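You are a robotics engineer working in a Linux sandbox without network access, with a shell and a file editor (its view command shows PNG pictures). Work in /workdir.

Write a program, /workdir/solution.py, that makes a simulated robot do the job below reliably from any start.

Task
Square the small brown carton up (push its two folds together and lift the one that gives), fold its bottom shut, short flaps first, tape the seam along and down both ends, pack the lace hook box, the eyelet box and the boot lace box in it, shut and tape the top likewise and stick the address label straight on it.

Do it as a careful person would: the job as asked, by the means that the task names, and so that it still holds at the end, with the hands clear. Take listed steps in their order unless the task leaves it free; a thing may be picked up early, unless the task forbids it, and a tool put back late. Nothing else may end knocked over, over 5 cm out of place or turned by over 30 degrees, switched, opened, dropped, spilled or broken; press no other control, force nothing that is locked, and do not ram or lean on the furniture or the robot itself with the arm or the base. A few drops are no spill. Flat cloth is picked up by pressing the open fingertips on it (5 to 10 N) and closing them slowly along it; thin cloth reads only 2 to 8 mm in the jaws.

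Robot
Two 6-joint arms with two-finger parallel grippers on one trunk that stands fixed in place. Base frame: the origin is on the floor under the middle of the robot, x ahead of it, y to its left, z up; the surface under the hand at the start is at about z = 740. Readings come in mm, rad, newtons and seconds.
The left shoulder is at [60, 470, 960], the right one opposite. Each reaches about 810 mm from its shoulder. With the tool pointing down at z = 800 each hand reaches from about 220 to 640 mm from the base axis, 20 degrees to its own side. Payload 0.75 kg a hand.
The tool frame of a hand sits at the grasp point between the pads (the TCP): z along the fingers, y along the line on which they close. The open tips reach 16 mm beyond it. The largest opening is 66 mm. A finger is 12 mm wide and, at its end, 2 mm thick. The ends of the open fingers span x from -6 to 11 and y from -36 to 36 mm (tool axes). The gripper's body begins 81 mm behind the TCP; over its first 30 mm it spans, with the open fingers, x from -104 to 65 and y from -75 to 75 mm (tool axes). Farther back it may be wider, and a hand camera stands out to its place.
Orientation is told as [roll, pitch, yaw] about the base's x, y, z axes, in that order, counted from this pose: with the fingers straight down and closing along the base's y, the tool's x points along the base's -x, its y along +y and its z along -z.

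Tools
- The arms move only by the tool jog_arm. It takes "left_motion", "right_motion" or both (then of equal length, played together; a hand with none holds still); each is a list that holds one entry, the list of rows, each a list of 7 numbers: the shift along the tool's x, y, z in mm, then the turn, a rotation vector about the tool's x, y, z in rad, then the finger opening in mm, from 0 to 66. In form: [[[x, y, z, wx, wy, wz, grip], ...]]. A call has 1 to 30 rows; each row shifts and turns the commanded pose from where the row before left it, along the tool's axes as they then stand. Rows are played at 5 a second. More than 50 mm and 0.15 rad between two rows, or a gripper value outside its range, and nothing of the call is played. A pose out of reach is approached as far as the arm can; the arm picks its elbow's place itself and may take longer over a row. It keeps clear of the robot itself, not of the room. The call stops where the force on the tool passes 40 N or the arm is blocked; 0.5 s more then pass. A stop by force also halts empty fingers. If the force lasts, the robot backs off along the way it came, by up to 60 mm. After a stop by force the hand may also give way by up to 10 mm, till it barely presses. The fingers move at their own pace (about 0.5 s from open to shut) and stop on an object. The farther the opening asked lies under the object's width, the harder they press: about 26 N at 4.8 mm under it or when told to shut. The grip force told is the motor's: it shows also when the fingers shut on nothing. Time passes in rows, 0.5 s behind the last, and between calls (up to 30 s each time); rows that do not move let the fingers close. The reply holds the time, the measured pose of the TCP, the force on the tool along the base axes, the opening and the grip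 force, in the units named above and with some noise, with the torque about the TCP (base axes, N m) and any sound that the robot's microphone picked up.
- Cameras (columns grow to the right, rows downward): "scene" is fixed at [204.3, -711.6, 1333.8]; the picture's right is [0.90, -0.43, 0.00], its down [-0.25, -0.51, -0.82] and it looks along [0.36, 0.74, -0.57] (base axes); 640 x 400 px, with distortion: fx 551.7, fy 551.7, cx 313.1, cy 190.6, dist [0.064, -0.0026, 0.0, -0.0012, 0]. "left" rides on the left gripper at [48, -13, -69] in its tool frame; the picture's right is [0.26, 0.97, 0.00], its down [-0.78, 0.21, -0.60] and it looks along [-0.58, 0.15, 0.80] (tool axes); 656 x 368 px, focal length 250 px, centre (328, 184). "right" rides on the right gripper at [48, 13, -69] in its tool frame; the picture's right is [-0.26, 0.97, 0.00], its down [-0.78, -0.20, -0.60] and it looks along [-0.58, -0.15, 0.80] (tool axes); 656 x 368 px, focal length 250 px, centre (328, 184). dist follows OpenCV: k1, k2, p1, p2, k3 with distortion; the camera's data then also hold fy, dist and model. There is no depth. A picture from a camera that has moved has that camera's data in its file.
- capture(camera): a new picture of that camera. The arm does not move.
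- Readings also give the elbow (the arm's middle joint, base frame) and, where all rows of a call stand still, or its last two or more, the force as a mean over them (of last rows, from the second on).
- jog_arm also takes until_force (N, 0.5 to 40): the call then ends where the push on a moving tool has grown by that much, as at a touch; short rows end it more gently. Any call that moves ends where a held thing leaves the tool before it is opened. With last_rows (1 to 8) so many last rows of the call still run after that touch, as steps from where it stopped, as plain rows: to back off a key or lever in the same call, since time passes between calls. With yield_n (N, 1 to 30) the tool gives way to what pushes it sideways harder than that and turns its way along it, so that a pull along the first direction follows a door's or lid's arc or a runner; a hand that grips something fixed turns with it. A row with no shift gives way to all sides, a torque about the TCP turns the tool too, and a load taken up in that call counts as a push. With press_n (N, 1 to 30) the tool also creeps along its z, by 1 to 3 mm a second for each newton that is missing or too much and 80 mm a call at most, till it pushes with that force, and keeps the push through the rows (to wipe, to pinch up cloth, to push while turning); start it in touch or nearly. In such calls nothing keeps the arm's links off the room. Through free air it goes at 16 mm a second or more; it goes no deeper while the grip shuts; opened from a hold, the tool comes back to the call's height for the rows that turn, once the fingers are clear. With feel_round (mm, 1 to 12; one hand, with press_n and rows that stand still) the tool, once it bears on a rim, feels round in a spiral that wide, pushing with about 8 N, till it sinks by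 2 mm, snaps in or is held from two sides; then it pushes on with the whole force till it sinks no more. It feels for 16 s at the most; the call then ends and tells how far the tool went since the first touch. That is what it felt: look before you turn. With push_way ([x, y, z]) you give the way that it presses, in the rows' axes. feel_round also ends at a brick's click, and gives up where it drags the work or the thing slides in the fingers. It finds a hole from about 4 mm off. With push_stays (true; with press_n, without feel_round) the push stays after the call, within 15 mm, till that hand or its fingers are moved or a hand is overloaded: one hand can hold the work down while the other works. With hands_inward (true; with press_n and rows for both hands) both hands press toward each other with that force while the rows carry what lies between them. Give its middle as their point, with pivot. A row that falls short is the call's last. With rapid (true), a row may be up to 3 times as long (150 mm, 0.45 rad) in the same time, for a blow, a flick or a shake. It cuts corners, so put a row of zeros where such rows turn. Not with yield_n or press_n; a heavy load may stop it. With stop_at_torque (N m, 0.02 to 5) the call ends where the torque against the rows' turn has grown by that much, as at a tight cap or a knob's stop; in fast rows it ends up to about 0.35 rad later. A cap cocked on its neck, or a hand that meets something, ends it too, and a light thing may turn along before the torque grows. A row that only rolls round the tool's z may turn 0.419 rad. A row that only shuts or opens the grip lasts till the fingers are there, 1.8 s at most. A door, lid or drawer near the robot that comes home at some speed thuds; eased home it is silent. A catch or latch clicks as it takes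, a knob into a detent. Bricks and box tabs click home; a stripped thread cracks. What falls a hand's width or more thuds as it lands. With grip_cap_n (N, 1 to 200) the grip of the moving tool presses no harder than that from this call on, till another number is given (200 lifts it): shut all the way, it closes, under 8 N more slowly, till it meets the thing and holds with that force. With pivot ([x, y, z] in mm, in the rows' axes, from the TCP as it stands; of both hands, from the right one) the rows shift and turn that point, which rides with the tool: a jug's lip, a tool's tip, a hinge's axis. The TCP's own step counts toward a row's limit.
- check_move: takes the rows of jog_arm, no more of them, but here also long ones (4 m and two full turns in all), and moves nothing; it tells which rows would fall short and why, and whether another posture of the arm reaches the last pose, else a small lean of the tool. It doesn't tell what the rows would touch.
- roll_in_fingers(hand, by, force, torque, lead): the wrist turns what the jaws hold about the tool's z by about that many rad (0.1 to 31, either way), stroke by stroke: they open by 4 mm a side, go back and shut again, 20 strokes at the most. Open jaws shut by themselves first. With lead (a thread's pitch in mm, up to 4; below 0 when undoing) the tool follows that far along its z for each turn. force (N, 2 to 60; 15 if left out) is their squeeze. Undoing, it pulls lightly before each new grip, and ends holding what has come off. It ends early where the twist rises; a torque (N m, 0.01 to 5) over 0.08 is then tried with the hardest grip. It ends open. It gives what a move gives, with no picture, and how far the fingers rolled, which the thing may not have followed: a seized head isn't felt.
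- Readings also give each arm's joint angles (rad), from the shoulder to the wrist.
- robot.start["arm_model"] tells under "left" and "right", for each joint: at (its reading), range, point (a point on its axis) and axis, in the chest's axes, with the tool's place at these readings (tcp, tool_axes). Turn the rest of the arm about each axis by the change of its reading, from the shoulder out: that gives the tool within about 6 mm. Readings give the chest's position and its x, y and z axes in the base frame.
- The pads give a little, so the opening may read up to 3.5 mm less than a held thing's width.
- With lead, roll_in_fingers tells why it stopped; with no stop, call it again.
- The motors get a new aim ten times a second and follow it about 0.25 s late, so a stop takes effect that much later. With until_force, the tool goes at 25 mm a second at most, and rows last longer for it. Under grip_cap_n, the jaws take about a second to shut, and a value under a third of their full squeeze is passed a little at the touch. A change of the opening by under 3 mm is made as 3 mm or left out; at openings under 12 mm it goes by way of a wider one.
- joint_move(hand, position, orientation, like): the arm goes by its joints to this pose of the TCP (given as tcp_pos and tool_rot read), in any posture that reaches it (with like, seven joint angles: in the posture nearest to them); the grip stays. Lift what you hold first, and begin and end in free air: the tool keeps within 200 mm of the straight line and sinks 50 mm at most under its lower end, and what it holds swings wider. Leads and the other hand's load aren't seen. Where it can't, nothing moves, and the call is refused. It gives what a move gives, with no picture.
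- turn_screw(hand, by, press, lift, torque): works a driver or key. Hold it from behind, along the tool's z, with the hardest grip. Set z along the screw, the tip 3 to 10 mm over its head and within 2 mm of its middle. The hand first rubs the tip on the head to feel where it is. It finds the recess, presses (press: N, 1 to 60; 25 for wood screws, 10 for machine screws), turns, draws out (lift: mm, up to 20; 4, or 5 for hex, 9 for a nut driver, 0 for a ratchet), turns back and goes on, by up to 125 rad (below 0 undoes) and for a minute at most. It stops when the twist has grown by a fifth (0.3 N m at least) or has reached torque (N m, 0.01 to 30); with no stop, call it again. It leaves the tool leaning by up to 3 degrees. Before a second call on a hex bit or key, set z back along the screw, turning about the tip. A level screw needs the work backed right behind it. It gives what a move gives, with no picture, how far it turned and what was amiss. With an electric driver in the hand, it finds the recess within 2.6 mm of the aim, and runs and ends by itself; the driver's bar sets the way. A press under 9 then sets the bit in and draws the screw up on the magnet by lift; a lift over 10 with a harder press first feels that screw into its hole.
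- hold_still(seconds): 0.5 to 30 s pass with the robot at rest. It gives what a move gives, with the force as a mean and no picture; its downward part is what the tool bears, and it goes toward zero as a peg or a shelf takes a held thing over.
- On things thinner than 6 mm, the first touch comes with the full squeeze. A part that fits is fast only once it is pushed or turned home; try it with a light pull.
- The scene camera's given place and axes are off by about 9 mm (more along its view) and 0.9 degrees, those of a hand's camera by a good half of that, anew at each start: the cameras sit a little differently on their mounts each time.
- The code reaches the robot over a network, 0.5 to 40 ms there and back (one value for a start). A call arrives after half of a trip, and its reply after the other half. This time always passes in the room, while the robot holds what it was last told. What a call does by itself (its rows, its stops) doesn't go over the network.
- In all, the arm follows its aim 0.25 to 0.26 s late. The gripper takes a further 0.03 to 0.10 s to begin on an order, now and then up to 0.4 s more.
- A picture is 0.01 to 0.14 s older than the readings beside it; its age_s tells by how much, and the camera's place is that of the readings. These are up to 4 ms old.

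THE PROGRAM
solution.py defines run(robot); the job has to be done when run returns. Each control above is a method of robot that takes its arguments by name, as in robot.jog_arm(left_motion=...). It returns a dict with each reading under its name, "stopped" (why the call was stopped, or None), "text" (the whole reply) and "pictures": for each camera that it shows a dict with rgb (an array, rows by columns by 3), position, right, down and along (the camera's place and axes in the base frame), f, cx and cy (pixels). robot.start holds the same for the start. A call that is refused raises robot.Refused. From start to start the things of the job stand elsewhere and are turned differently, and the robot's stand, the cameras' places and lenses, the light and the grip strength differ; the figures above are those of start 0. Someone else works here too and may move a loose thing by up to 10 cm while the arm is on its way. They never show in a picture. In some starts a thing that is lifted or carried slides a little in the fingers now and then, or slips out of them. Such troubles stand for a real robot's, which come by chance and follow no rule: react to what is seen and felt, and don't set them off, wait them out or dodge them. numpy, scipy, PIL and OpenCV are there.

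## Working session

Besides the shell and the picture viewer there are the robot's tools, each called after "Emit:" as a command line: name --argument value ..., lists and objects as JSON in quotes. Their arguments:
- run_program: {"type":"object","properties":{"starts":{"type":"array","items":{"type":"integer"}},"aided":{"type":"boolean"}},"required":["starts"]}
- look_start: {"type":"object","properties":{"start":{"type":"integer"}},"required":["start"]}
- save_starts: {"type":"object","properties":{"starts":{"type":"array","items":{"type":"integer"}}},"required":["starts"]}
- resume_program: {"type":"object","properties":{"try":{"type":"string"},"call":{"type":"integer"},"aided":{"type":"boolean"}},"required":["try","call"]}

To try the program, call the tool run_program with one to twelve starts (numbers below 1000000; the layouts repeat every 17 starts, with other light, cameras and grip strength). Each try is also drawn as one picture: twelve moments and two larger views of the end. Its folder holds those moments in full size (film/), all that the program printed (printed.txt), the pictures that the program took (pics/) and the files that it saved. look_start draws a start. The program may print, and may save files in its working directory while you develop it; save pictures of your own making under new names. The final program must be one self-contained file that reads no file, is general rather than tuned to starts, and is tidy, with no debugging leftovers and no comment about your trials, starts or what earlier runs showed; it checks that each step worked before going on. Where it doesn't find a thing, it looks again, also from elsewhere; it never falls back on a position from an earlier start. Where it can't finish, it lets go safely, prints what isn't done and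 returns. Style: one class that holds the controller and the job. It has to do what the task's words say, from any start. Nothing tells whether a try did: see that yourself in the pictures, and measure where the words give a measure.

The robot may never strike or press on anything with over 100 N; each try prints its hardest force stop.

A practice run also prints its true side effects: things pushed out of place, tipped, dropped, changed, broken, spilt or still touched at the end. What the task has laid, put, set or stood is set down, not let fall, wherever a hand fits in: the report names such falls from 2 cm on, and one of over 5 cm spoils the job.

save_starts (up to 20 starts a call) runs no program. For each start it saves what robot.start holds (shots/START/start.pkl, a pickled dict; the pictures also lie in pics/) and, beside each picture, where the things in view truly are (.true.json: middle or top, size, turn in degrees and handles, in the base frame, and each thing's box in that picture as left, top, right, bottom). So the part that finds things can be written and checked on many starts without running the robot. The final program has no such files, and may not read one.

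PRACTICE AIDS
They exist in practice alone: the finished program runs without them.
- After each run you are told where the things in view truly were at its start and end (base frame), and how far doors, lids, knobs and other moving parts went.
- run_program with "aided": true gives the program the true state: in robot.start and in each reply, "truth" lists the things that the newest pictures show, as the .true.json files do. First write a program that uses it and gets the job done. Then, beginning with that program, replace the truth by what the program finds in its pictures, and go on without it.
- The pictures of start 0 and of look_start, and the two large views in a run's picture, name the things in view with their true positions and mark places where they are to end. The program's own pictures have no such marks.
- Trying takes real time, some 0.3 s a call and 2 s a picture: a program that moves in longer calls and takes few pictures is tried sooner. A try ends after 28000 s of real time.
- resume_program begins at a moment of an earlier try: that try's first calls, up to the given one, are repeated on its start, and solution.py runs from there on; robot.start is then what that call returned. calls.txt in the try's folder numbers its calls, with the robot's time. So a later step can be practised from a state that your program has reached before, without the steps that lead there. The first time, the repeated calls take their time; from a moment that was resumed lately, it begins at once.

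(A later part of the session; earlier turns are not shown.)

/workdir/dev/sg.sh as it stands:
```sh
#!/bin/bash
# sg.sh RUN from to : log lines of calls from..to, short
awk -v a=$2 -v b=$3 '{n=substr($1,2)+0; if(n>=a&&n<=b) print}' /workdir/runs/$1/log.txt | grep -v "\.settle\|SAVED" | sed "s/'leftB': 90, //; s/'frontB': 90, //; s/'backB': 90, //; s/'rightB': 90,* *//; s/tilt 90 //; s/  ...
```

```bash
cd /workdir; cat src/20_motion.py; sed -n 1,140p src/10_head.py
```

```text
class Slipped(RuntimeError):
    """What the fingers held has left them."""


class Unreachable(RuntimeError):
    """The arm could not make a move."""


class CartonPacker:
    """The controller of both arms, the cameras, and the job."""

    def __init__(self, robot):
        self.robot, self.reply, self.heard = robot, robot.start, ''
        self.random = np.random.default_rng(0)
        self.things, self.mat_colour, self.nominal, self.edge = {}, {}, {}, 0
        self.retries, self.gun_home, self.aside, self.caught, self.torn = 0, None, 0, False, False
        self.spot, self.label_hold, self.label_laid = None, None, False
        self.mount = {camera: np.zeros(6) for camera in ('scene', *SIDE)}
        self.arm = {hand: Record(offset=np.zeros(6), grip=66.0, tip=FINGERTIP, held=None, loads=[],
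                                 spheres=np.zeros((0, 4))) for hand in SIDE}
        for hand in SIDE:
            self.resync(hand)

    # ------------------------------------------------------------------------------------------------ readings

    def call(self, control, **arguments):
        self.reply = getattr(self.robot, control)(**arguments)
        self.heard += ' '.join(line for line in self.reply['text'].split('\n') if 'heard' in line)
        return self.reply

    def read_pose(self, hand):
        axes = Rotation.from_euler('xyz', self.reply[hand + '_tool_rot']).as_matrix() @ DOWN
        return np.array(self.reply[hand + '_tcp_pos']), axes

    def read_joints(self, hand, pose=None):
        """The joint readings, sharpened by the tool's pose, which is told more finely."""
        q = np.delete(self.reply[hand + '_joint angles'], 2)
        (p, axes), (read_p, read_axes) = forward(hand, q), pose or self.read_pose(hand)
        weight = 1 / np.repeat([0.15, 0.0005], 3)
        error = np.r_[read_p - p, rotvec(read_axes @ axes.T)] * weight
        system = np.vstack([jacobian(hand, q) * weight[:, None], np.eye(6) / 0.002])
        return q + np.linalg.lstsq(system, np.r_[error, np.zeros(6)], rcond=None)[0]

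    def joints(self, hand):
        return self.read_joints(hand) + self.arm[hand].offset

    def pose(self, hand):
        """Where the tool truly is."""
        return forward(hand, self.joints(hand))

    def aim(self, hand):
        """Where the tool is meant to be."""
        return forward(hand, self.arm[hand].goal)

    def miss(self, hand):
        """The way from where the fingertips are meant to be to where they are."""
        (p, axes), (aim, aim_axes) = self.pose(hand), self.aim(hand)
        return p - aim + (axes - aim_axes) @ self.arm[hand].tip

    def width(self, hand):
        return self.reply[hand + '_width']

    # -------------------------------------------------------------------------------------------------- motion

    def resync(self, hand):
        """Go on from where the arm is, as the robot does after a stop; the commanded pose is then only guessed."""
        arm = self.arm[hand]
        arm.sense, arm.bias, arm.push = np.zeros(6), np.zeros(6), np.zeros(3)
        arm.goal, arm.adrift = self.joints(hand), True
        arm.command = forward(hand, self.order(hand, arm.goal))

    def order(self, hand, q):
        """Take q as the arm's goal, and give the joint angles to command for it."""
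        arm = self.arm[hand]
        arm.sense, arm.goal = np.clip(arm.sense + (q - arm.goal) / 0.004, -1, 1), q
        command = q - arm.offset + arm.bias + give(hand, q, arm.sense, [(arm.tip, arm.push)] + arm.loads)
        return np.clip(command, JOINT_LOW + 0.004, JOINT_HIGH - 0.004)

    def anchor(self, hand):
        """In free air: learn the commanded pose anew, by an absolute move or else from where the arm rests."""
        arm = self.arm[hand]
        command = self.order(hand, arm.goal)
        if abs(arm.goal[4]) > 0.2 and self.room(hand, arm.goal[None], self.obstacles())[0] > 15:
            p, axes = forward(hand, command)
            with suppress(self.robot.Refused):
                self.call('joint_move', hand=hand, position=p.tolist(), like=np.insert(command, 2, 0).tolist(),
                          orientation=Rotation.from_matrix(axes @ DOWN).as_euler('xyz').tolist())
                arm.command, arm.adrift = (p, axes), False
                return self.heed([hand])
        arm.command = forward(hand, command + self.joints(hand) - arm.goal)

    def heed(self, hands):
        """Break off if the last move of these hands did not run to its end."""
        stopped, text = self.reply['stopped'], self.reply['text']
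        if stopped or 'out of reach' in text:
            for hand in SIDE if 'measured one' in text else hands:
                self.resync(hand)
            if not stopped:
                raise Unreachable('the move fell short')
            raise (Slipped if 'left the tool' in stopped else RuntimeError)(f'the move was stopped ({stopped})')

    def follow(self, paths, pushes=None):
        """Play equally long joint paths, with the force that each tool is to exert at each step."""
        rows = {hand: [] for hand in paths}
        for i in range(len(next(iter(paths.values())))):
            ends = {}
            for hand, path in paths.items():
                if pushes:
                    self.arm[hand].push = pushes[hand][i]
                ends[hand] = forward(hand, self.order(hand, path[i]))
            count = max(len(between(self.arm[hand].command, end, 48, 8.3)) for hand, end in ends.items())
            for hand, end in ends.items():
                arm = self.arm[hand]
                for p, axes in divide(arm.command, end, count):
                    back = arm.command[1].T
                    rows[hand].append(np.r_[back @ (p - arm.command[0]), rotvec(back @ axes), arm.grip].tolist())
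                    arm.command = p, axes
        for first in range(0, len(rows[hand]), 30):
            self.call('jog_arm', **{hand + '_motion': [rows[hand][first:first + 30]] for hand in rows})
            self.heed(rows)

    def play(self, **poses):
        """Pass through equally long lists of poses."""
        paths = {}
        for hand, way in poses.items():
            now = self.arm[hand].goal
            paths[hand] = path = inverse(hand, way, np.sign(now[4]))
            if not (self.reserve(hand, path).min() > 0 and np.abs(np.diff([now, *path], axis=0)).max() < 0.9):
                raise Unreachable(f'the {hand} arm cannot reach its place')
        self.follow(paths, {hand: [pose[2] if len(pose) > 2 else np.zeros(3) for pose in way]
                            for hand, way in poses.items()})

    def move(self, step=25, rows=1, **targets):
        """Go straight to the poses, by at most this step a row, and change the push evenly on the way."""
        count = max(rows, *(len(between(self.aim(hand), pose, step)) for hand, pose in targets.items()))
        ways = {}
        for hand, pose in targets.items():
            pushes = np.linspace(self.arm[hand].push, pose[2] if len(pose) > 2 else np.zeros(3), count + 1)[1:]
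            ways[hand] = [(*at, push) for at, push in zip(divide(self.aim(hand), pose, count), pushes)]
        self.play(**ways)

    def nudge(self, hand, by, step=25):
        self.move(step, **{hand: shifted(self.aim(hand), by)})

    def settle(self, *hands, within=1.5):
        """In free air: trim the command till the joints are at their goal."""
        for _ in range(3):
            errors = {hand: self.arm[hand].goal - self.joints(hand) for hand in hands}
            off = [hand for hand in hands if np.linalg.norm(self.miss(hand)) > within or np.abs(errors[hand]).max() > 0.012]
            if not off:
                return
            for hand in off:
                arm, error = self.arm[hand], errors[hand]
                large = np.abs(error) > within / 1000
                arm.bias = np.clip(arm.bias + 0.8 * error * large, -0.05, 0.05)
                arm.sense = np.where(large, arm.sense + 0.7 * (np.sign(error) - arm.sense), arm.sense)
            self.follow({hand: [self.arm[hand].goal] for hand in off})

    def set_down(self, hand, rest, above=20):
        """From this far above a pose, lower the hand till its load stands, or a little below the pose."""
        self.move(15, **{hand: shifted(rest, above * Z)})
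        self.settle(hand)
        for height in range(above - 8, -6, -4):
            self.move(4, **{hand: shifted(rest, height * Z)})
            if self.miss(hand)[2] > 5:
                return self.move(4, **{hand: shifted(rest, (height + 3) * Z)})

    def fingers(self, hand, opening):
        """Open or shut the fingers, and give the width at which they end."""
        self.arm[hand].grip = float(opening)
        with suppress(Slipped):
            self.follow({hand: [self.arm[hand].goal] * 7})
        return self.width(hand)

    def wait(self, seconds):
        return self.call('hold_still', seconds=seconds)

    # ------------------------------------------------------------------------------------------------ planning

    def spheres(self, hand, path, opening):
        """Middles and radii of spheres that cover the arm (the first ten), its hand and its load along a path."""
        links = chain(hand, path)
        finger = FINGER_SPHERES + [0, opening / 2, 0, 0]
        local = np.vstack([finger, finger * [1, -1, 1, 1], HAND_SPHERES, self.arm[hand].spheres])
        upper = [shoulder(hand) + (links.elbow - shoulder(hand)) * t for t in (0, 0.33, 0.66, 1)]
        fore = [links.elbow + (links.wrist - links.elbow) * t for t in (0.2, 0.4, 0.55, 0.7, 0.85, 1)]
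        carried = links.tcp[:, None] + local[:, :3] @ links.axes.transpose(0, 2, 1)
        return np.concatenate([np.stack(upper + fore, 1), carried], 1), np.r_[62, [42] * 3, [35] * 6, local[:, 3]]

    def obstacles(self, ignore=()):
        """Upright boxes (middles, half sizes, axes) round the room's fixtures and the parts of all known things."""
        boxes = [(middle, half, np.eye(3)) for middle, half in ROOM['table' in ignore:]]
        for name, thing in self.things.items():
            if name not in ignore:
                axes = yawed(thing.at[2])
                for part in (thing.bulk or thing.shape)(thing.at):
                    low, high = (part @ axes).min(0), (part @ axes).max(0)
                    boxes.append((axes @ (low + high) / 2, (high - low) / 2, axes))
        arms = {hand: self.spheres(hand, arm.goal[None], arm.grip) for hand, arm in self.arm.items()
                if hand not in ignore}
        return Record(boxes=[np.array(column) for column in zip(*boxes)], arms=arms)

    def reserve(self, hand, path):
        """At each step of a path, by how much the joint that is nearest to a limit could still turn."""
        readings = path - self.arm[hand].offset
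        return np.minimum(readings - JOINT_LOW, JOINT_HIGH - readings).min(1)

    def clearances(self, hand, path, obstacles, opening=None):
        """For each step of a joint path, the clearance from each obstacle and from each limit of the arm."""
        points, radii = self.spheres(hand, path, self.arm[hand].grip if opening is None else opening)
        rooms = [(gaps(points[:, 2:], obstacles.boxes) - radii[2:]).min(2)]

        def apart(a, a_radii, b, b_radii):
            return (np.linalg.norm(a[:, :, None] - b[:, None], axis=3) - a_radii[:, None] - b_radii).min((1, 2))

        rooms += [apart(points, radii, *arm) for name, arm in obstacles.arms.items() if name != hand]
        rooms.append(apart(points[:, 10:], radii[10:], points[:, :7], radii[:7]))
        rooms.append(300 * self.reserve(hand, path) - 8)
        stretch = np.linalg.norm(points[:, 9] - shoulder(hand), axis=1)
        outward = UPPER_ARM * np.sin(path[:, 1] + ELBOW_OFFSET) + FOREARM * np.sin(path[:, 1] + path[:, 2])
        rooms += [stretch - 125, 2 * (602 - stretch), (outward - 25) / 2]
        return np.nan_to_num(np.column_stack(rooms), nan=-1000)

    def room(self, hand, path, obstacles, opening=None):
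        return self.clearances(hand, path, obstacles, opening).min(1)

    def leeway(self, parts, *ignore, fixtures=True):
        """How far the parts keep from all things but those named, the room's fixtures and the table's edge."""
        points, boxes = dots(parts), self.obstacles((*ignore, *SIDE)).boxes
        room = gaps(points, [column[1 if fixtures else len(ROOM):] for column in boxes]).min()
        return min(room, points[:, 0].min() - 185, points[:, 0].mean() - self.edge - 45) if fixtures else room

    @contextmanager
    def supposing(self, name, at):
        """Plan as if a thing were at another place."""
        thing = self.things[name]
        before, thing.at = thing.at, at
        try:
            yield
        finally:
            thing.at = before

    def choose(self, hand, options, ignore=(), opening=None, enough=12):
        """Of (choice, poses) in order of liking, the first that has room all along, else the roomiest.

        Gives the choice, the joint angles for its first pose, and its least room.
        """
        obstacles, best = self.obstacles(ignore), Record(room=-np.inf, choice=None)
        for choice, poses in options:
            way = poses[:1] + [pose for a, b in zip(poses, poses[1:]) for pose in between(a, b)]
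            paths = [inverse(hand, way, bend) for bend in (1, -1)]
            for path in sorted(paths, key=lambda path: np.abs(path[:, [3, 5]]).max(0).sum()):
                if self.reserve(hand, path).min() > 0:
                    room = min(self.room(hand, path, obstacles, opening).min(), 200 * np.abs(path[:, 4]).min() - 25)
                    if room > best.room + 2:
                        best = Record(choice=choice, start=path[0], end=path[-1], room=room)
                    if best.room >= enough:
                        return best
        return best

    def least_room(self):
        """The spheres and boxes are ample, so a step that has failed may cut into them more each time."""
        return -4 - 7 * min(self.retries, 3)

    def prepare(self, hand, options, ignore=(), opening=None, enough=12):
        """Choose among the options and go to the first pose of the chosen one."""
        best = self.choose(hand, options, ignore, opening, enough)
        if best.room < self.least_room():
            raise RuntimeError(f'there is no room for the {hand} hand')
        self.travel(hand, best.start, opening)
        return best.choice

    def route(self, hand, goal, opening, direct=True):
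        """A joint path to the goal that keeps clear of everything: straight, or by via points found from both ends.

        A load stays over the table and is tipped little more than at the ends. The demands ease as the search goes on.
        """
        arm, obstacles, margin = self.arm[hand], self.obstacles(), 36
        ends = np.array([arm.goal, goal])
        at_ends = self.clearances(hand, ends, obstacles, opening)
        is_thing = np.isin(np.arange(at_ends.shape[1]), range(len(ROOM), len(obstacles.boxes[0])))

        def carried_well(path):
            links, slack = chain(hand, np.vstack([ends, path])), 0.36 - 0.015 * min(margin, 18)
            tilts, ahead = links.axes[:, 2] @ arm.grasp[1][2], links.tcp[:, 0]
            return (0.75 * tilts[:2].min() - slack < tilts.min() and tilts.max() < tilts[:2].max() + 3 * slack
                    and (margin < 20 or ahead.min() > min(self.edge + 130, ahead[:2].min() - 8)))

        def free(a, b):
            path = joint_line(a, b)
            if arm.held and not carried_well(path) or np.abs(np.diff(np.r_[a[3], path[:, 3]])) @ (np.abs(path[:, 4]) < 0.2) > 0.1:
                return False
            wanted = np.where(is_thing, margin, min(margin, 18))
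            growth = row_count(path[:, None], ends)[..., None] * np.maximum(1, wanted / 6 - 2)
            return (self.clearances(hand, path, obstacles, opening) >= np.minimum(wanted, (at_ends - 1 + growth).min(1))).all()

        def length(vias):
            return sum(row_count(a, b) + 10 * (a[4] * b[4] < 0) for a, b in zip(vias, vias[1:]))

        def extended(tree, via):
            nearest = sorted(tree, key=lambda vias: length(vias) + 1.5 * length([vias[-1], via]))[:3]
            return next(([*vias, via] for vias in nearest if free(vias[-1], via)), None)

        trees, found = [[[end]] for end in ends], [ends] if direct and free(*ends) else []
        for attempt in range(0 if found else 1000):
            margin = np.interp(attempt, (0, 160, 1000), (36, 18, 5.5))
            via = self.via_point(hand, ends, min(1.0, 0.3 + attempt / 150))
            if abs(via[4]) > 0.3 and free(via, via):
                head, tail = grown = [extended(tree, via) for tree in trees]
                for tree, vias in zip(trees, grown):
                    tree += [vias] if vias else []
                found += [head + tail[-2::-1]] if head and tail else []
            if found and attempt > 70:
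                break
        if not found:
            raise RuntimeError(f'there is no free way for the {hand} arm')
        vias = min(found, key=length)
        return np.vstack([joint_line(a, b) for a, b in zip(vias, vias[1:])])

    def via_point(self, hand, ends, scale):
        """Random joint angles above one end of a route, or off its middle."""
        if self.random.random() < 0.5:
            q = ends[self.random.integers(2)]
            lift = (Z + self.random.normal(0, 0.4, 3)) * self.random.uniform(0, 260) * scale
            via = inverse(hand, [shifted(forward(hand, q), lift)], np.sign(q[4]))[0]
            return np.r_[via[:3], q[3:]] if abs(via[4]) < 0.3 or np.abs(via - q)[3:].max() > 0.7 else via
        middle = ends[0] + (ends[1] - ends[0]) * self.random.random(6)
        return middle + scale * self.random.normal([0, -0.4, 0, 0, 0, 0], [0.3, 0.4, 0.4, 0.8, 0.8, 0.8])

    def travel(self, hand, goal, opening=None):
        """Go to these joint angles round all that is in the way, and set the fingers meanwhile."""
        arm = self.arm[hand]
        for attempt in range(4):
            path = self.route(hand, goal, max(arm.grip, opening or 0), attempt == 0)
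            arm.bias, arm.push = np.zeros(6), np.zeros(3)
            with suppress(Unreachable):
                if arm.adrift:
                    self.anchor(hand)
                arm.grip = arm.grip if opening is None else float(opening)
                self.follow({hand: np.vstack([path, goal])})
                if np.abs(self.joints(hand) - goal).max() < 0.2:
                    if arm.adrift:
                        self.anchor(hand)
                        self.follow({hand: [goal]})
                    return
            self.resync(hand)
        raise RuntimeError(f'the {hand} arm did not get to its place')

    def withdraw(self, hand, distance=110):
        """Draw the hand away from what it is at, by the roomiest straight way."""
        pose, obstacles, bend = self.aim(hand), self.obstacles(), np.sign(self.arm[hand].goal[4])
        ways = [divide(pose, shifted(pose, distance * unit(up * Z - back * pose[1][:, 2])), 6)
                for up, back in ((1, 0), (1, 1), (0, 1))]
        rooms = [np.minimum(self.room(hand, inverse(hand, way, bend), obstacles), 20).sum() for way in ways]
        self.play(**{hand: ways[np.argmax(rooms)]})

    def park(self, hand):
        """Take a hand out of the way, high up on its own side and out of the scene camera's line of sight."""
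        spots = np.array([[waist, lean, elbow, 0, 1.2, 0] for waist in (0, -0.4, -0.8)
                          for lean, elbow in ((-0.45, 1.9), (-1.0, 2.4))])
        sight = np.linspace(self.nominal['scene'][0], (400, -150, 820), 20)
        off_sight = np.linalg.norm(self.spheres(hand, spots, 66)[0][:, 3:, None] - sight, axis=3).min((1, 2))
        merit = np.minimum(off_sight, 170) + 10 * np.minimum(self.room(hand, spots, self.obstacles()), 30)
        self.travel(hand, spots[merit.argmax()])
"""Square up, shut, tape, fill and label the small brown carton.

Lengths are in mm and forces in N. Joint angles are in rad, all other angles in degrees. A pose is a tuple
(position, axes) or (position, axes, force that the tool is to exert), in the base frame.
"""
from contextlib import contextmanager, suppress
from functools import partial
from itertools import product
from types import SimpleNamespace as Record

import cv2
import numpy as np
from scipy.ndimage import map_coordinates
from scipy.optimize import least_squares
from scipy.spatial.transform import Rotation

X, Y, Z = np.eye(3)
UPRIGHT = np.c_[X, Z, -Y]
TABLE = 740.0

# The arms: shoulder, upper arm, forearm and hand, with six joints each.
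SIDE = {'left': -1, 'right': 1}
UPPER_ARM, ELBOW_OFFSET, FOREARM, HAND = np.hypot(300, 60), np.arctan2(60, 300), 300.0, 200.0
JOINT_LOW = np.array([-3.054, -1.815, 0.035, -3.054, -1.8326, -3.054])
JOINT_HIGH = np.array([1.75, 1.2217, 3.1067, 3.054, 2.199, 3.054])
JOINT_STEP = np.array([0.08, 0.08, 0.08, 0.13, 0.13, 0.14])
STIFFNESS = np.array([280, 240, 350, 55, 120, 14.0])  # N m per rad
FRICTION = np.array([3.3, 9, 8, 4.4, 5, 3.4]) / 1000  # rad by which a moving joint trails
SAG = np.array([0, 2.8, 1.4, 8, 2.5, 0]) / 1000  # rad per N m of the arm's own weight
DOWN = np.diag([-1.0, 1, -1])
FINGERTIP = np.array([3, 0, 17.0])

# Spheres (x, y, z, radius) in tool axes that cover a finger and the rest of the hand.
FINGER_SPHERES = np.array([[3, 2, 12, 6], [2, 4, 0, 9], [1, 6, -15, 13], [0, 6, -32, 19], [0, 6, -52, 25]], float)
HAND_SPHERES = np.array([[0, y, -85, 21] for y in (-58, -30, 0, 30, 58)] + [
    [54, 12, -82, 16], [54, -12, -82, 16], [32, 0, -98, 19], [-55, 0, -118, 25], [-92, 8, -119, 29],
    [-92, -8, -119, 29], [-10, 0, -120, 35], [-10, 0, -157, 35]], float)

# Places (middle, half size) that the arms keep out of: table, own base and mast, leaflet and wall.
ROOM = [((400, 0, TABLE - 200), (900, 1500, 200)), ((-40, 0, 650), (200, 900, 192)), ((-200, 0, 1200), (220, 200, 600)),
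        ((820, -190, 900), (200, 230, 200)), ((920, 0, 1000), (200, 1500, 600))]

# Colours as (log red/green, log blue/green), counted from those of the green mat.
COLOURS = {'mat': [(0, 0)], 'card': [(0.42, -0.175)], 'white': [(0.21, 0.16)], 'red': [(1.15, 0.03)],
           'amber': [(0.54, -0.45), (0.66, -0.75)], 'yellow': [(0.44, -1.15), (0.42, -0.75)], 'green': [(-0.32, -0.36)],
           'blue': [(-0.12, 0.58)], 'cloth': [(0.85, -0.3)]}

# The carton's half length, half width and half height between its creases, its flaps and its card.
LONG, SHORT, HIGH, FLAP, CARD = 100.0, 70.0, 50.5, 70.0, 3.5
GOODS = {'lace hook box': ('blue', (80, 50, 35)), 'eyelet box': ('yellow', (70, 50, 32)),
         'boot lace box': ('green', (115, 44, 30))}
# Where the carton is best worked on (x, y, yaw), and how far it may be placed off that.
FOLDING_SPOT, BOTTOM_SPOT, TOP_SPOT, TURNED_YAW = (350, -185, 92), (369, -180, 35), (364, -180, 53), 25
SHIFTS = sorted((np.hypot(x, y) / 12 + abs(yaw) / 4, (x, y, yaw))
                for x, y, yaw in product(range(-120, 121, 10), range(-120, 121, 10), (0, 4, -4, 8, -8)))
RIGHTMOST_SPOT, BOARD_SHIFT = (370, -200, 43), 38
BOARD, LABEL, FEEDER = (140, 250, 9), (114, 76, 0.4), (118, 120, 75)

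# Where the goods go in the carton (see by_carton), their lean on the way in, and the grasp's dip and offset.
STOWAGE = {'lace hook box': Record(along=-32, across=17, depth=94.5, lean=10, grasp=(66, 20)),
           'eyelet box': Record(along=29, across=19, depth=94.5, lean=-10, grasp=(66, 18)),
           'boot lace box': Record(along=-6, across=0, depth=60.5, lean=0, grasp=(76, 22))}
PASSING_GRASPS = [(heading, dip, beyond, depth) for dip, beyond, depth in ((70, 0, 2), (55, 0, 2), (45, -15, 4), (36, -22, 6))
                  for heading in (0, 180)]
PASSING_SPOTS = sorted(product(range(260, 440, 20), range(-100, 120, 20), (0, -30, 30, -60, 60)),
                       key=lambda spot: abs(spot[0] - 300) / 8 + abs(spot[1] + 20) + abs(spot[2]) / 2)
LABEL_GRASPS = list(product((40, 30, 48, 0, 15), (20, 28), (90, -90)))

# How each hand folds a flap: which one, how far aside, and choices for its dip (at first, at last) and its roll.
SHORT_PUSHERS = {'right': (3, 0, [(35, 42), (50, 55)], (180, 0)), 'left': (1, 0, [(35, 42)], (0, 180))}
LONG_PUSHERS = {'right': (0, 10, [(45, 55), (58, 66)], (180, 0)), 'left': (2, 28, [(38, 36)], (0,))}

# Where the left hand holds the shut flaps (see holding): astride the seam, and beside it.
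ON_SEAM, BY_SEAM = (-52, -2, 0, -25), (0, 55, 0, 0)

# How a short flap is folded: the opening, and the leading fingertip's place inside and above the flap's crease.
FOLDING = [(12, -34, 53), (21, 4, 56), (36, 26, 49), (51, 42, 35), (66, 52, 17)]
STRADDLING = 66, 53, -31

# Ways to set the hands at the lying carton, in order of liking.
STOPS = [*product((0, 15, -15, 30, -30), (46, 50, 54), (90, -90)), (45, 46, -90), (-45, 46, 90)]
ROLLS = [(90,), (-90,)]
CLAMP_ROLLS = 0, -12, -24, 30, 55
RAISINGS = list(product((0, 20, -20, 35), (12, 20, 27)))

# The tape gun in its own axes: x from handle to nose, z along the axle of the roll.
GUN_ROLL, GUN_ROLLER, GUN_GRIP = np.array([33.5, 7, 0]), np.array([141.5, -50.5, 0]), np.array([-77, -17.5, -3])
GUN_WEIGHT, GUN_DROOP = 4.9, 7.1
GUN_PUSH, GUN_TWIST = 8, 7  # a firm push of the roller on a wall, and how far that twists the gun in the fingers
FAR_STARTS = (78, -45), (75, -45), (72, -45), (69, -36)  # the gun's pitch, and the roller's height from the top
NEAR_PITCHES = 38, 40, 41.5
PRESSINGS = [(0.45, 0), (0.6, 0), (0.75, 0), (0.9, 0), (1.05, 0), (1.2, 0), (1.1, 13), (1.1, -13), (1.1, -30), (1.1, 30),
             (1.5, 0), (1.5, 13), (1.5, -13)]  # how firmly the roller is pressed on, and how far aside of its aim
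WALL = LONG + CARD + 12  # from the carton's middle to the roller's axle, with the roller on an end wall


# ---------------------------------------------------------------------------------------------------- geometry

def unit(v):
    return np.asarray(v, float) / np.linalg.norm(v)


def level(azimuth):
    """The level direction at this angle from x."""
    return np.array([np.cos(np.radians(azimuth)), np.sin(np.radians(azimuth)), 0])


def bearing(v):
    return np.degrees(np.arctan2(v[1], v[0]))


def wrap(angle, period=360):
    return (angle + period / 2) % period - period / 2


def blend(a, b, angle):
    """The direction a, turned by the angle toward b."""
    return a * np.cos(np.radians(angle)) + b * np.sin(np.radians(angle))


def spin(axis, rad):
    """Rotations about base axis 0, 1 or 2, for one angle or an array of them."""
    i, j = (axis + 1) % 3, (axis + 2) % 3
    m = np.zeros(np.shape(rad) + (3, 3))
    m[..., axis, axis] = 1
    m[..., i, i] = m[..., j, j] = np.cos(rad)
    m[..., j, i], m[..., i, j] = np.sin(rad), -np.sin(rad)
    return m


def turn(vector):
    """The rotation with this rotation vector."""
    return Rotation.from_rotvec(np.radians(vector)).as_matrix()


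def yawed(angle):
    return spin(2, np.radians(angle))


def rotvec(axes):
```

```bash
cd /workdir; W=260 dev/sg.sh 100_start211 535 570; grep -n "TROUBLE" runs/100_start211/log.txt | cut -c1-220; ls runs/100_start211 runs/100_start211/pics | head -30
```

```text
[535 1149s] .fingers:519 L tip[334.3 149.6 761.9] m[0.5 -2 1.9] F[-1 -2 5] w42.5 g33.4 
[536 1151s] .pick:1825 L tip[333.9 150.3 830.3] m[0.2 -1.2 0.3] F[1 1 -8] w42.5 g33.0 
[538 1154s] .set_down:508 L tip[302.3 3.4 767.9] m[-0.6 3.4 -3.1] F[-0 2 3] w42.5 g32.4 
[541 1157s] .set_down:511 L tip[302.8 -3.6 765.3] m[-0.2 -3.6 2.3] F[-4 12 3] w42.5 g33.0 
[542 1158s] .set_down:511 L tip[302.9 -4.9 762.6] m[-0.1 -4.9 3.6] F[-3 6 3] w42.5 g33.0 
[543 1159s] .set_down:511 L tip[304 -5.6 759.4] m[1 -5.6 4.4] F[-1 1 3] w42.5 g32.9 
[544 1160s] .set_down:511 L tip[304.3 -5.4 756 ] m[1.3 -5.4 5 ] F[-1 -1 4] w42.5 g32.4 
[545 1160s] .set_down:513 L tip[304.1 -3.3 754.9] m[1.1 -3.3 0.9] F[4 -8 -8] w42.5 g33.0 
[546 1163s] .fingers:519 L tip[304.3 -2.8 755.4] m[1.3 -2.8 1.4] F[4 -8 -6] 
[547 1164s] .lay_down:1864 L tip[303.8 -1.4 848.5] m[0.8 -1.4 4.5] F[0 1 -6] 
[548 1168s] choose right (0, 76, 22, -4) room 16 [68 37 74 -14 65 73] 0.0s
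[551 1175s] measure boot lace box [87] from [300 0 0 740] to [303.6 -3.8 0.2 740 ] sup 1.00 sh 0.95 TRUE [299.0, -6.0, 755.0] -90.0 tilt 0
[552 1176s] .pick:1818 R tip[327.5 -4.6 781.6] m[0.7 -0.9 -0.2] F[1 2 5] 
[553 1178s] .pick:1820 R tip[327.4 -4.7 756.3] m[0.6 -1.1 -0.4] F[0 1 4] 
[554 1180s] .fingers:519 R tip[327.6 -4.7 756 ] m[0.8 -1 -0.8] F[-0 -2 6] w42.5 g32.7 
[555 1182s] .pick:1825 R tip[327.8 -4.3 823.4] m[1 -0.6 -3.4] F[1 -1 -8] w42.5 g32.6 
[555 1182s] choose right 1 room 84 [41 9 97 9 63 -40] 0.0s
[561 1193s] .pack:1905 R tip[367.7 -160 893.7] m[0.3 1 8.4] F[1 1 8] w42.7 g33.1 
[562 1196s] .pack:1906 R tip[343.4 -167 891.9] m[-0.6 2.8 6.6] F[-7 -6 1] w42.5 g33.4 TRUE [330.5 -147.8 792 ] 73.0 tilt 85 W 87.3 {frontT: -4}
[565 1199s] .pack:1908 R tip[346.6 -174.6 834.9] m[5.1 -1.5 9.7] F[1 -1 20] w42.5 g33.4 TRUE [329.5 -146.8 792 ] 73.0 W 87.3 {frontT: -4, backT: -2}
[569 1202s] !! jog_arm [stopped in row 3 (right hand): the force on the tool passed its limit at 48 N (the readings are from after the stop); the commanded pose is now the measured one] [4.1 0.3 4.4] [1.7 -0.1 3.7]
[569 1202s] .pack:1910 R tip[341.5 -169.6 827.3] m[0 0 0] F[2 -0 4] w42.4 g32.6 TRUE [330.2 -145 792 ] 72.0 W 87.3 {frontT: -9, backT: 6}
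[569 1202s] TROUBLE pack2 the move was stopped (stopped in row 3 (right hand): the force on the tool passed its limit at 48 N (the readings are from after the stop); the commanded pose is now the measured one) @pack>move
236:[337 758s] TROUBLE turn there is no free place for the carton @turn_over>free_spot
428:[569 1202s] TROUBLE pack2 the move was stopped (stopped in row 3 (right hand): the force on the tool passed its limit at 48 N (the readings are from after the stop); the commanded pose is now the measured one) @pack>
437:[595 1252s] TROUBLE pack2 KeyError('boot lace box')Traceback (most recent call last):
454:[610 1285s] TROUBLE pack2 KeyError('boot lace box')Traceback (most recent call last):
475:[635 1335s] TROUBLE pack2 KeyError('boot lace box')Traceback (most recent call last):
496:[660 1384s] TROUBLE pack2 KeyError('boot lace box')Traceback (most recent call last):
runs/100_start211:
calls.txt
film
film.png
log.txt
pics
printed.txt
shots.pkl
solution.py
trace.pkl

runs/100_start211/pics:
000_left.json
000_left.png
000_right.json
000_right.png
000_scene.json
000_scene.png
001_scene.json
001_scene.png
002_left.json
002_left.png
003_right.json
003_right.png
009_scene.json
009_scene.png
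011_left.json
011_left.png
014_left.json
014_left.png
```

```bash
cd /workdir; grep -n "measure carton\|TROUBLE\|STEP\|==" runs/100_start211/log.txt | sed -n 20,70p | cut -c1-220; ls runs/100_start211/pics/*.png | awk -F/ '{print $NF}' | awk -F_ '$1>470 && $1<600' | tr '\n' ' '
```

```text
108:[195 471s]   measure carton [47, 48] from [ 355.6 -224.7   92.8   90.     0.6   90.    -0.8   67.6] to [ 353.8 -192.2   92.5   90.6    0.6   81.1   -1.1   63.6] sup 0.95 sh 0.98 TRUE [ 348.7 -194.3  861. ] -87.0 tilt
125:[220 534s]   measure carton [49, 50, 51] from [ 353.8 -192.2   92.5   90.6    0.6   81.1   -1.1   90. ] to [ 353.2 -188.4   94.4   88.9    0.3   85.7    0.3   87.2] sup 0.91 sh 0.98 TRUE [ 346.7 -189.2  861. ] -87.0 
126:[220 534s]   measure carton [49, 50, 51] from [ 353.  -172.2   92.5   90.6    0.6   81.1   -1.1   90. ] to [ 353.2 -188.2   94.4   88.8    0.4   90.     0.1   90. ] sup 0.93 sh 0.98 TRUE [ 346.7 -189.2  861. ] -87.0 
127:[220 534s]   measure carton [49, 50, 51] from [ 352.1 -152.2   92.5   90.6    0.6   81.1   -1.1   90. ] to [ 353.2 -188.3   94.4   88.9    0.4   69.6    0.2   90. ] sup 0.92 sh 0.98 TRUE [ 346.7 -189.2  861. ] -87.0 
129:[221 537s] ===== shift1
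131:[223 549s]   measure carton [52] from [ 353.2 -188.2   94.4   88.8    0.4   90.     0.1   90. ] to [ 351.2 -187.1   94.4   87.4   -0.2   90.   -14.9   79.8] sup 0.94 sh 0.99 TRUE [ 346.7 -189.2  861. ] -87.0 tilt 90 
145:[243 582s]   measure carton [53, 54, 55] from [ 409.  -140.    35.    87.4   -0.2   90.   -14.9   79.8] to [ 409.8 -140.8   34.4   87.     0.9   90.     0.3   90. ] sup 0.88 sh 0.98 TRUE [ 403.4 -143.2  861. ] -146.0
147:[244 583s] ===== tape1
162:[265 624s]   measure carton [58, 59] from [ 409.8 -140.8   34.4   87.    90.    90.    90.    90. ] to [ 410.7 -143.5   35.2   86.1   90.    90.    90.    90. ] sup 0.92 sh 0.96 TRUE [ 406.3 -147.3  861. ] -146.0 til
233:[336 756s]   measure carton [61, 62, 63] from [ 404.3 -148.1   35.2   86.1   90.    90.    90.    90. ] to [ 403.7 -144.2   39.    86.9   90.    85.6   85.    90. ] sup 0.92 sh 0.98 TRUE [ 397.6 -148.4  861. ] -142.0
235:[337 758s] ===== turn
236:[337 758s] TROUBLE turn there is no free place for the carton @turn_over>free_spot
241:[356 827s]   measure carton [64, 65, 66] from [ 403.7 -144.2   39.    86.9   90.    85.6   85.    90. ] to [ 403.8 -144.5   38.9   87.1   86.4   87.5   87.2   90. ] sup 0.87 sh 0.98 TRUE [ 397.6 -148.4  861. ] -142.0
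242:[356 827s] ===== turn
262:[382 911s]   measure carton [67, 68, 69] from [ 403.8 -134.5   25.    90.     0.     0.     0.     0. ] to [ 402.3 -139.4   25.3   91.6    2.2    0.8    1.7    2.6] sup 0.93 sh 0.98 TRUE [ 398.3 -141.6  792. ] 25.0 t
264:[383 913s] ===== shift2
266:[385 917s]   measure carton [70] from [ 402.3 -139.4   25.3   91.6    2.2    0.8    1.7    2.6] to [ 404.5 -139.3   25.4   92.1    2.     2.5    1.3    2.6] sup 0.95 sh 0.99 TRUE [ 398.3 -141.6  792. ] 25.0 tilt 90 W
282:[407 952s]   measure carton [71, 72, 73] from [ 364.  -180.    53.    92.1    2.     2.5    1.3    2.6] to [ 365.2 -181.4   52.9   92.1    3.3    3.7    1.1    1.6] sup 0.94 sh 0.99 TRUE [ 358.5 -184.5  792. ] 52.0 t
284:[408 953s] ===== pack0
285:[412 962s]   measure carton [74, 75] from [ 365.2 -181.4   52.9   92.1    3.3    3.7    1.1    1.6] to [ 363.9 -182.    53.1   93.2    2.6    1.7    1.1   15.6] sup 0.98 sh 0.99 TRUE [ 358.5 -184.5  792. ] 52.0 tilt 
334:[464 1042s] ===== pack1
335:[468 1049s]   measure carton [79, 80] from [ 363.9 -182.    53.1   93.2    2.6    1.7    1.1   15.6] to [ 363.5 -182.1   53.1   93.1    2.4    1.8    1.4   15.6] sup 0.98 sh 0.90 TRUE [ 358.5 -184.5  792. ] 52.0 tilt
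386:[522 1131s] ===== pack2
387:[526 1138s]   measure carton [84, 85] from [ 363.5 -182.1   53.1   93.1    2.4    1.8    1.4   15.6] to [ 363.6 -182.3   53.1   93.1    2.6    1.6    0.8   14.5] sup 0.98 sh 0.85 TRUE [ 358.5 -184.5  792. ] 52.0 tilt
428:[569 1202s] TROUBLE pack2 the move was stopped (stopped in row 3 (right hand): the force on the tool passed its limit at 48 N (the readings are from after the stop); the commanded pose is now the measured one) @pack>
435:[595 1252s]   measure carton [88, 89, 90] from [ 363.6 -182.3   53.1   93.1    2.6    1.6    0.8   14.5] to [ 324.9 -149.9   74.8   84.7    0.1   69.4   -0.8  -20.3] sup 0.53 sh 0.85 TRUE [ 317.1 -160.4  792. ] 75.0 
436:[595 1252s] ===== pack2
437:[595 1252s] TROUBLE pack2 KeyError('boot lace box')Traceback (most recent call last):
452:[610 1285s]   measure carton [91, 92, 93] from [ 324.9 -149.9   74.8   84.7    0.1   69.4   -0.8  -20.3] to [ 324.1 -159.1   75.6   92.8    2.    71.2   -2.7    2.8] sup 0.72 sh 0.86 TRUE [ 317.1 -160.4  792. ] 75.0 
453:[610 1285s] ===== pack2
454:[610 1285s] TROUBLE pack2 KeyError('boot lace box')Traceback (most recent call last):
473:[635 1335s]   measure carton [94, 95, 96] from [ 324.1 -159.1   75.6   92.8    2.    71.2   -2.7    2.8] to [ 324.2 -159.5   75.6   93.2    2.    71.2   -2.7    2.7] sup 0.73 sh 0.86 TRUE [ 317.1 -160.4  792. ] 75.0 
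474:[635 1335s] ===== pack2
475:[635 1335s] TROUBLE pack2 KeyError('boot lace box')Traceback (most recent call last):
494:[660 1384s]   measure carton [97, 98, 99] from [ 324.2 -159.5   75.6   93.2    2.    71.2   -2.7    2.7] to [ 323.9 -160.2   75.6   93.5    1.9   86.2   -2.6    2.8] sup 0.75 sh 0.85 TRUE [ 317.1 -161.4  792. ] 75.0 
495:[660 1384s] ===== pack2
496:[660 1384s] TROUBLE pack2 KeyError('boot lace box')Traceback (most recent call last):
511:[684 1431s]   measure carton [100, 101, 102] from [ 323.9 -160.2   75.6   93.5    1.9   86.2   -2.6    2.8] to [ 324.3 -159.8   75.7   93.2    2.2   90.    -2.6    2.9] sup 0.71 sh 0.86 TRUE [ 317.1 -161.4  792. ] 75
481_right.png 506_right.png 509_right.png 511_scene.png 513_left.png 537_right.png 565_right.png 568_right.png 570_scene.png 572_left.png 595_right.png 
```

```bash
cd /workdir; W=200 dev/sg.sh 100_start211 440 534 | grep -v "set_down\|fingers" | cut -c1-200 | tail -45
```

```text
[440 1005s] .pick:1818 R tip[326.4 1.3 789.1] m[0.4 1.2 1.8] F[-6 -12 4] 
[444 1008s] .pick:1820 R tip[327.4 1.1 765.8] m[1.4 0.9 3.5] F[-2 -2 4] 
[447 1013s] .pick:1825 R tip[323.8 1.4 830.2] m[-2.2 1.3 -2.1] F[1 0 -9] w49.4 g32.8 
[447 1013s] choose right 1 room 80 [39 3 106 18 53 -47] 0.0s
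[450 1020s] .pack:1905 R tip[355.3 -159.8 891.6] m[1.3 0.1 0.8] F[2 -0 4] w49.4 g32.9 
[451 1023s] .pack:1906 R tip[330.8 -166.8 890.1] m[1.2 2.3 -0.6] F[-11 -7 -3] w49.4 g33.0 
[455 1027s] .pack:1908 R tip[311.8 -183.1 832.9] m[0.1 -0.1 2.3] F[-0 -2 2] w49.4 g32.6 
[457 1031s] .pack:1910 R tip[313.6 -181.7 775.2] m[1.9 1.3 1 ] F[2 2 2] w49.4 g33.0 
[459 1034s] .pack:1915 R tip[315.1 -180.5 832.2] m[3.4 2.5 1.5] F[-1 -1 -7] 
[460 1036s] .pack:1915 R tip[331.5 -166.9 893.8] m[1.8 2.1 3 ] F[-0 0 -7] 
[461 1038s] .pack:1915 R tip[331.1 -168.2 963.3] m[1.4 0.9 2.5] F[0 0 -7] 
[463 1041s] measure lace hook box [78] from [330.5 -198.2 143.1 749 ] to [331.3 -200.6 143.1 749 ] sup 0.96 sh 1.00 TRUE [325.0, -203.0, 765.0] 52.0 tilt 0
[464 1042s] ===== pack1
[468 1049s] measure carton [79, 80] from [363.9 -182 53.1 93.2 2.6 1.7 1.1 15.6] to [363.5 -182.1 53.1 93.1 2.4 1.8 1.4 15.6] sup 0.98 sh 0.90 TRUE [358.5 -184.5 792 ] 52.0 W 87.3 {}
[468 1049s] choose left (0, 70, 0, 2) room 12 [54 3 129 -27 40 77] 0.0s
[470 1053s] measure eyelet box [81] from [329 235 3.7 749 ] to [327.6 235.2 3 749 ] sup 0.82 sh 0.91 TRUE [327.0, 231.0, 765.0] -87.0 tilt 0
[471 1054s] .pick:1818 L tip[330.3 236.9 787.5] m[-0.3 1.5 0.5] F[-4 3 3] 
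[474 1057s] .pick:1820 L tip[329.9 233.9 762.3] m[-0.7 -1.5 0.3] F[0 -2 5] 
[478 1062s] .pick:1825 L tip[331.1 232.9 830.5] m[0.5 -2.5 -1.5] F[-1 1 -9] w49.4 g33.1 
[490 1076s] .lay_down:1864 L tip[305 -2 849.1] m[2 -2 7.1] F[1 1 -6] 
[491 1080s] choose right (0, 66, 18, -4) room 18 [73 35 80 -27 60 85] 0.0s
[494 1090s] measure eyelet box [82] from [300 0 0 740] to [300.1 -4.1 0.1 740 ] sup 1.00 sh 0.94 TRUE [296.0, -7.0, 756.0] -90.0 tilt 0
[495 1092s] .pick:1818 R tip[322.1 -2.9 783 ] m[-0.1 1.2 -1.2] F[-5 -13 3] 
[499 1095s] .pick:1820 R tip[324.8 -2.6 764.7] m[2.5 1.5 5.4] F[1 2 3] 
[503 1100s] .pick:1825 R tip[321.6 -4.8 826.1] m[-0.7 -0.8 -3.1] F[0 -1 -9] w49.4 g33.5 
[503 1100s] choose right 1 room 80 [40 5 103 18 53 -47] 0.0s
[507 1108s] .pack:1905 R tip[364.8 -148.3 890.1] m[1.8 -1.7 2.3] F[1 0 3] w49.4 g32.9 
[508 1110s] .pack:1906 R tip[341.3 -154 890.3] m[0.6 1 2.6] F[-10 -7 -2] w49.4 g32.7 
[511 1114s] .pack:1908 R tip[344.6 -137.2 827.1] m[-2.4 -1.7 -0.6] F[2 1 4] w49.4 g33.0 
[515 1119s] .pack:1910 R tip[347.6 -134.2 774.7] m[0.6 1.3 3.5] F[2 1 7] w49.4 g32.8 
[517 1123s] .pack:1915 R tip[348.6 -132.7 828.7] m[1.5 2.7 1 ] F[-1 -0 -8] 
[518 1125s] .pack:1915 R tip[342.7 -153.8 889.6] m[2 1.1 1.8] F[-0 1 -6] 
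[519 1126s] .pack:1915 R tip[341.9 -155.3 959.2] m[1.2 -0.4 1.5] F[-0 -0 -8] 
[521 1130s] measure eyelet box [83] from [365.1 -148.3 143.1 749 ] to [367.5 -143.4 143.2 749 ] sup 0.91 sh 0.81 TRUE [362.0, -146.0, 763.0] 53.0 tilt 0
[522 1131s] ===== pack2
[526 1138s] measure carton [84, 85] from [363.5 -182.1 53.1 93.1 2.4 1.8 1.4 15.6] to [363.6 -182.3 53.1 93.1 2.6 1.6 0.8 14.5] sup 0.98 sh 0.85 TRUE [358.5 -184.5 792 ] 52.0 W 87.3 {}
[526 1138s] choose left (0, 70, 0, 2) room 10 [61 14 113 -25 47 81] 0.0s
[528 1142s] measure boot lace box [86] from [334.6 151.2 3.6 749 ] to [330.8 151.4 3.3 749 ] sup 1.00 sh 0.90 TRUE [331.0, 148.0, 764.0] -87.0 tilt 0
[529 1143s] .pick:1818 L tip[333.2 154.9 783.2] m[-0.5 3.4 -1.8] F[-3 6 3] 
[531 1145s] .pick:1820 L tip[336.2 148.7 759.8] m[2.4 -2.9 -0.2] F[-0 -0 4] 
```

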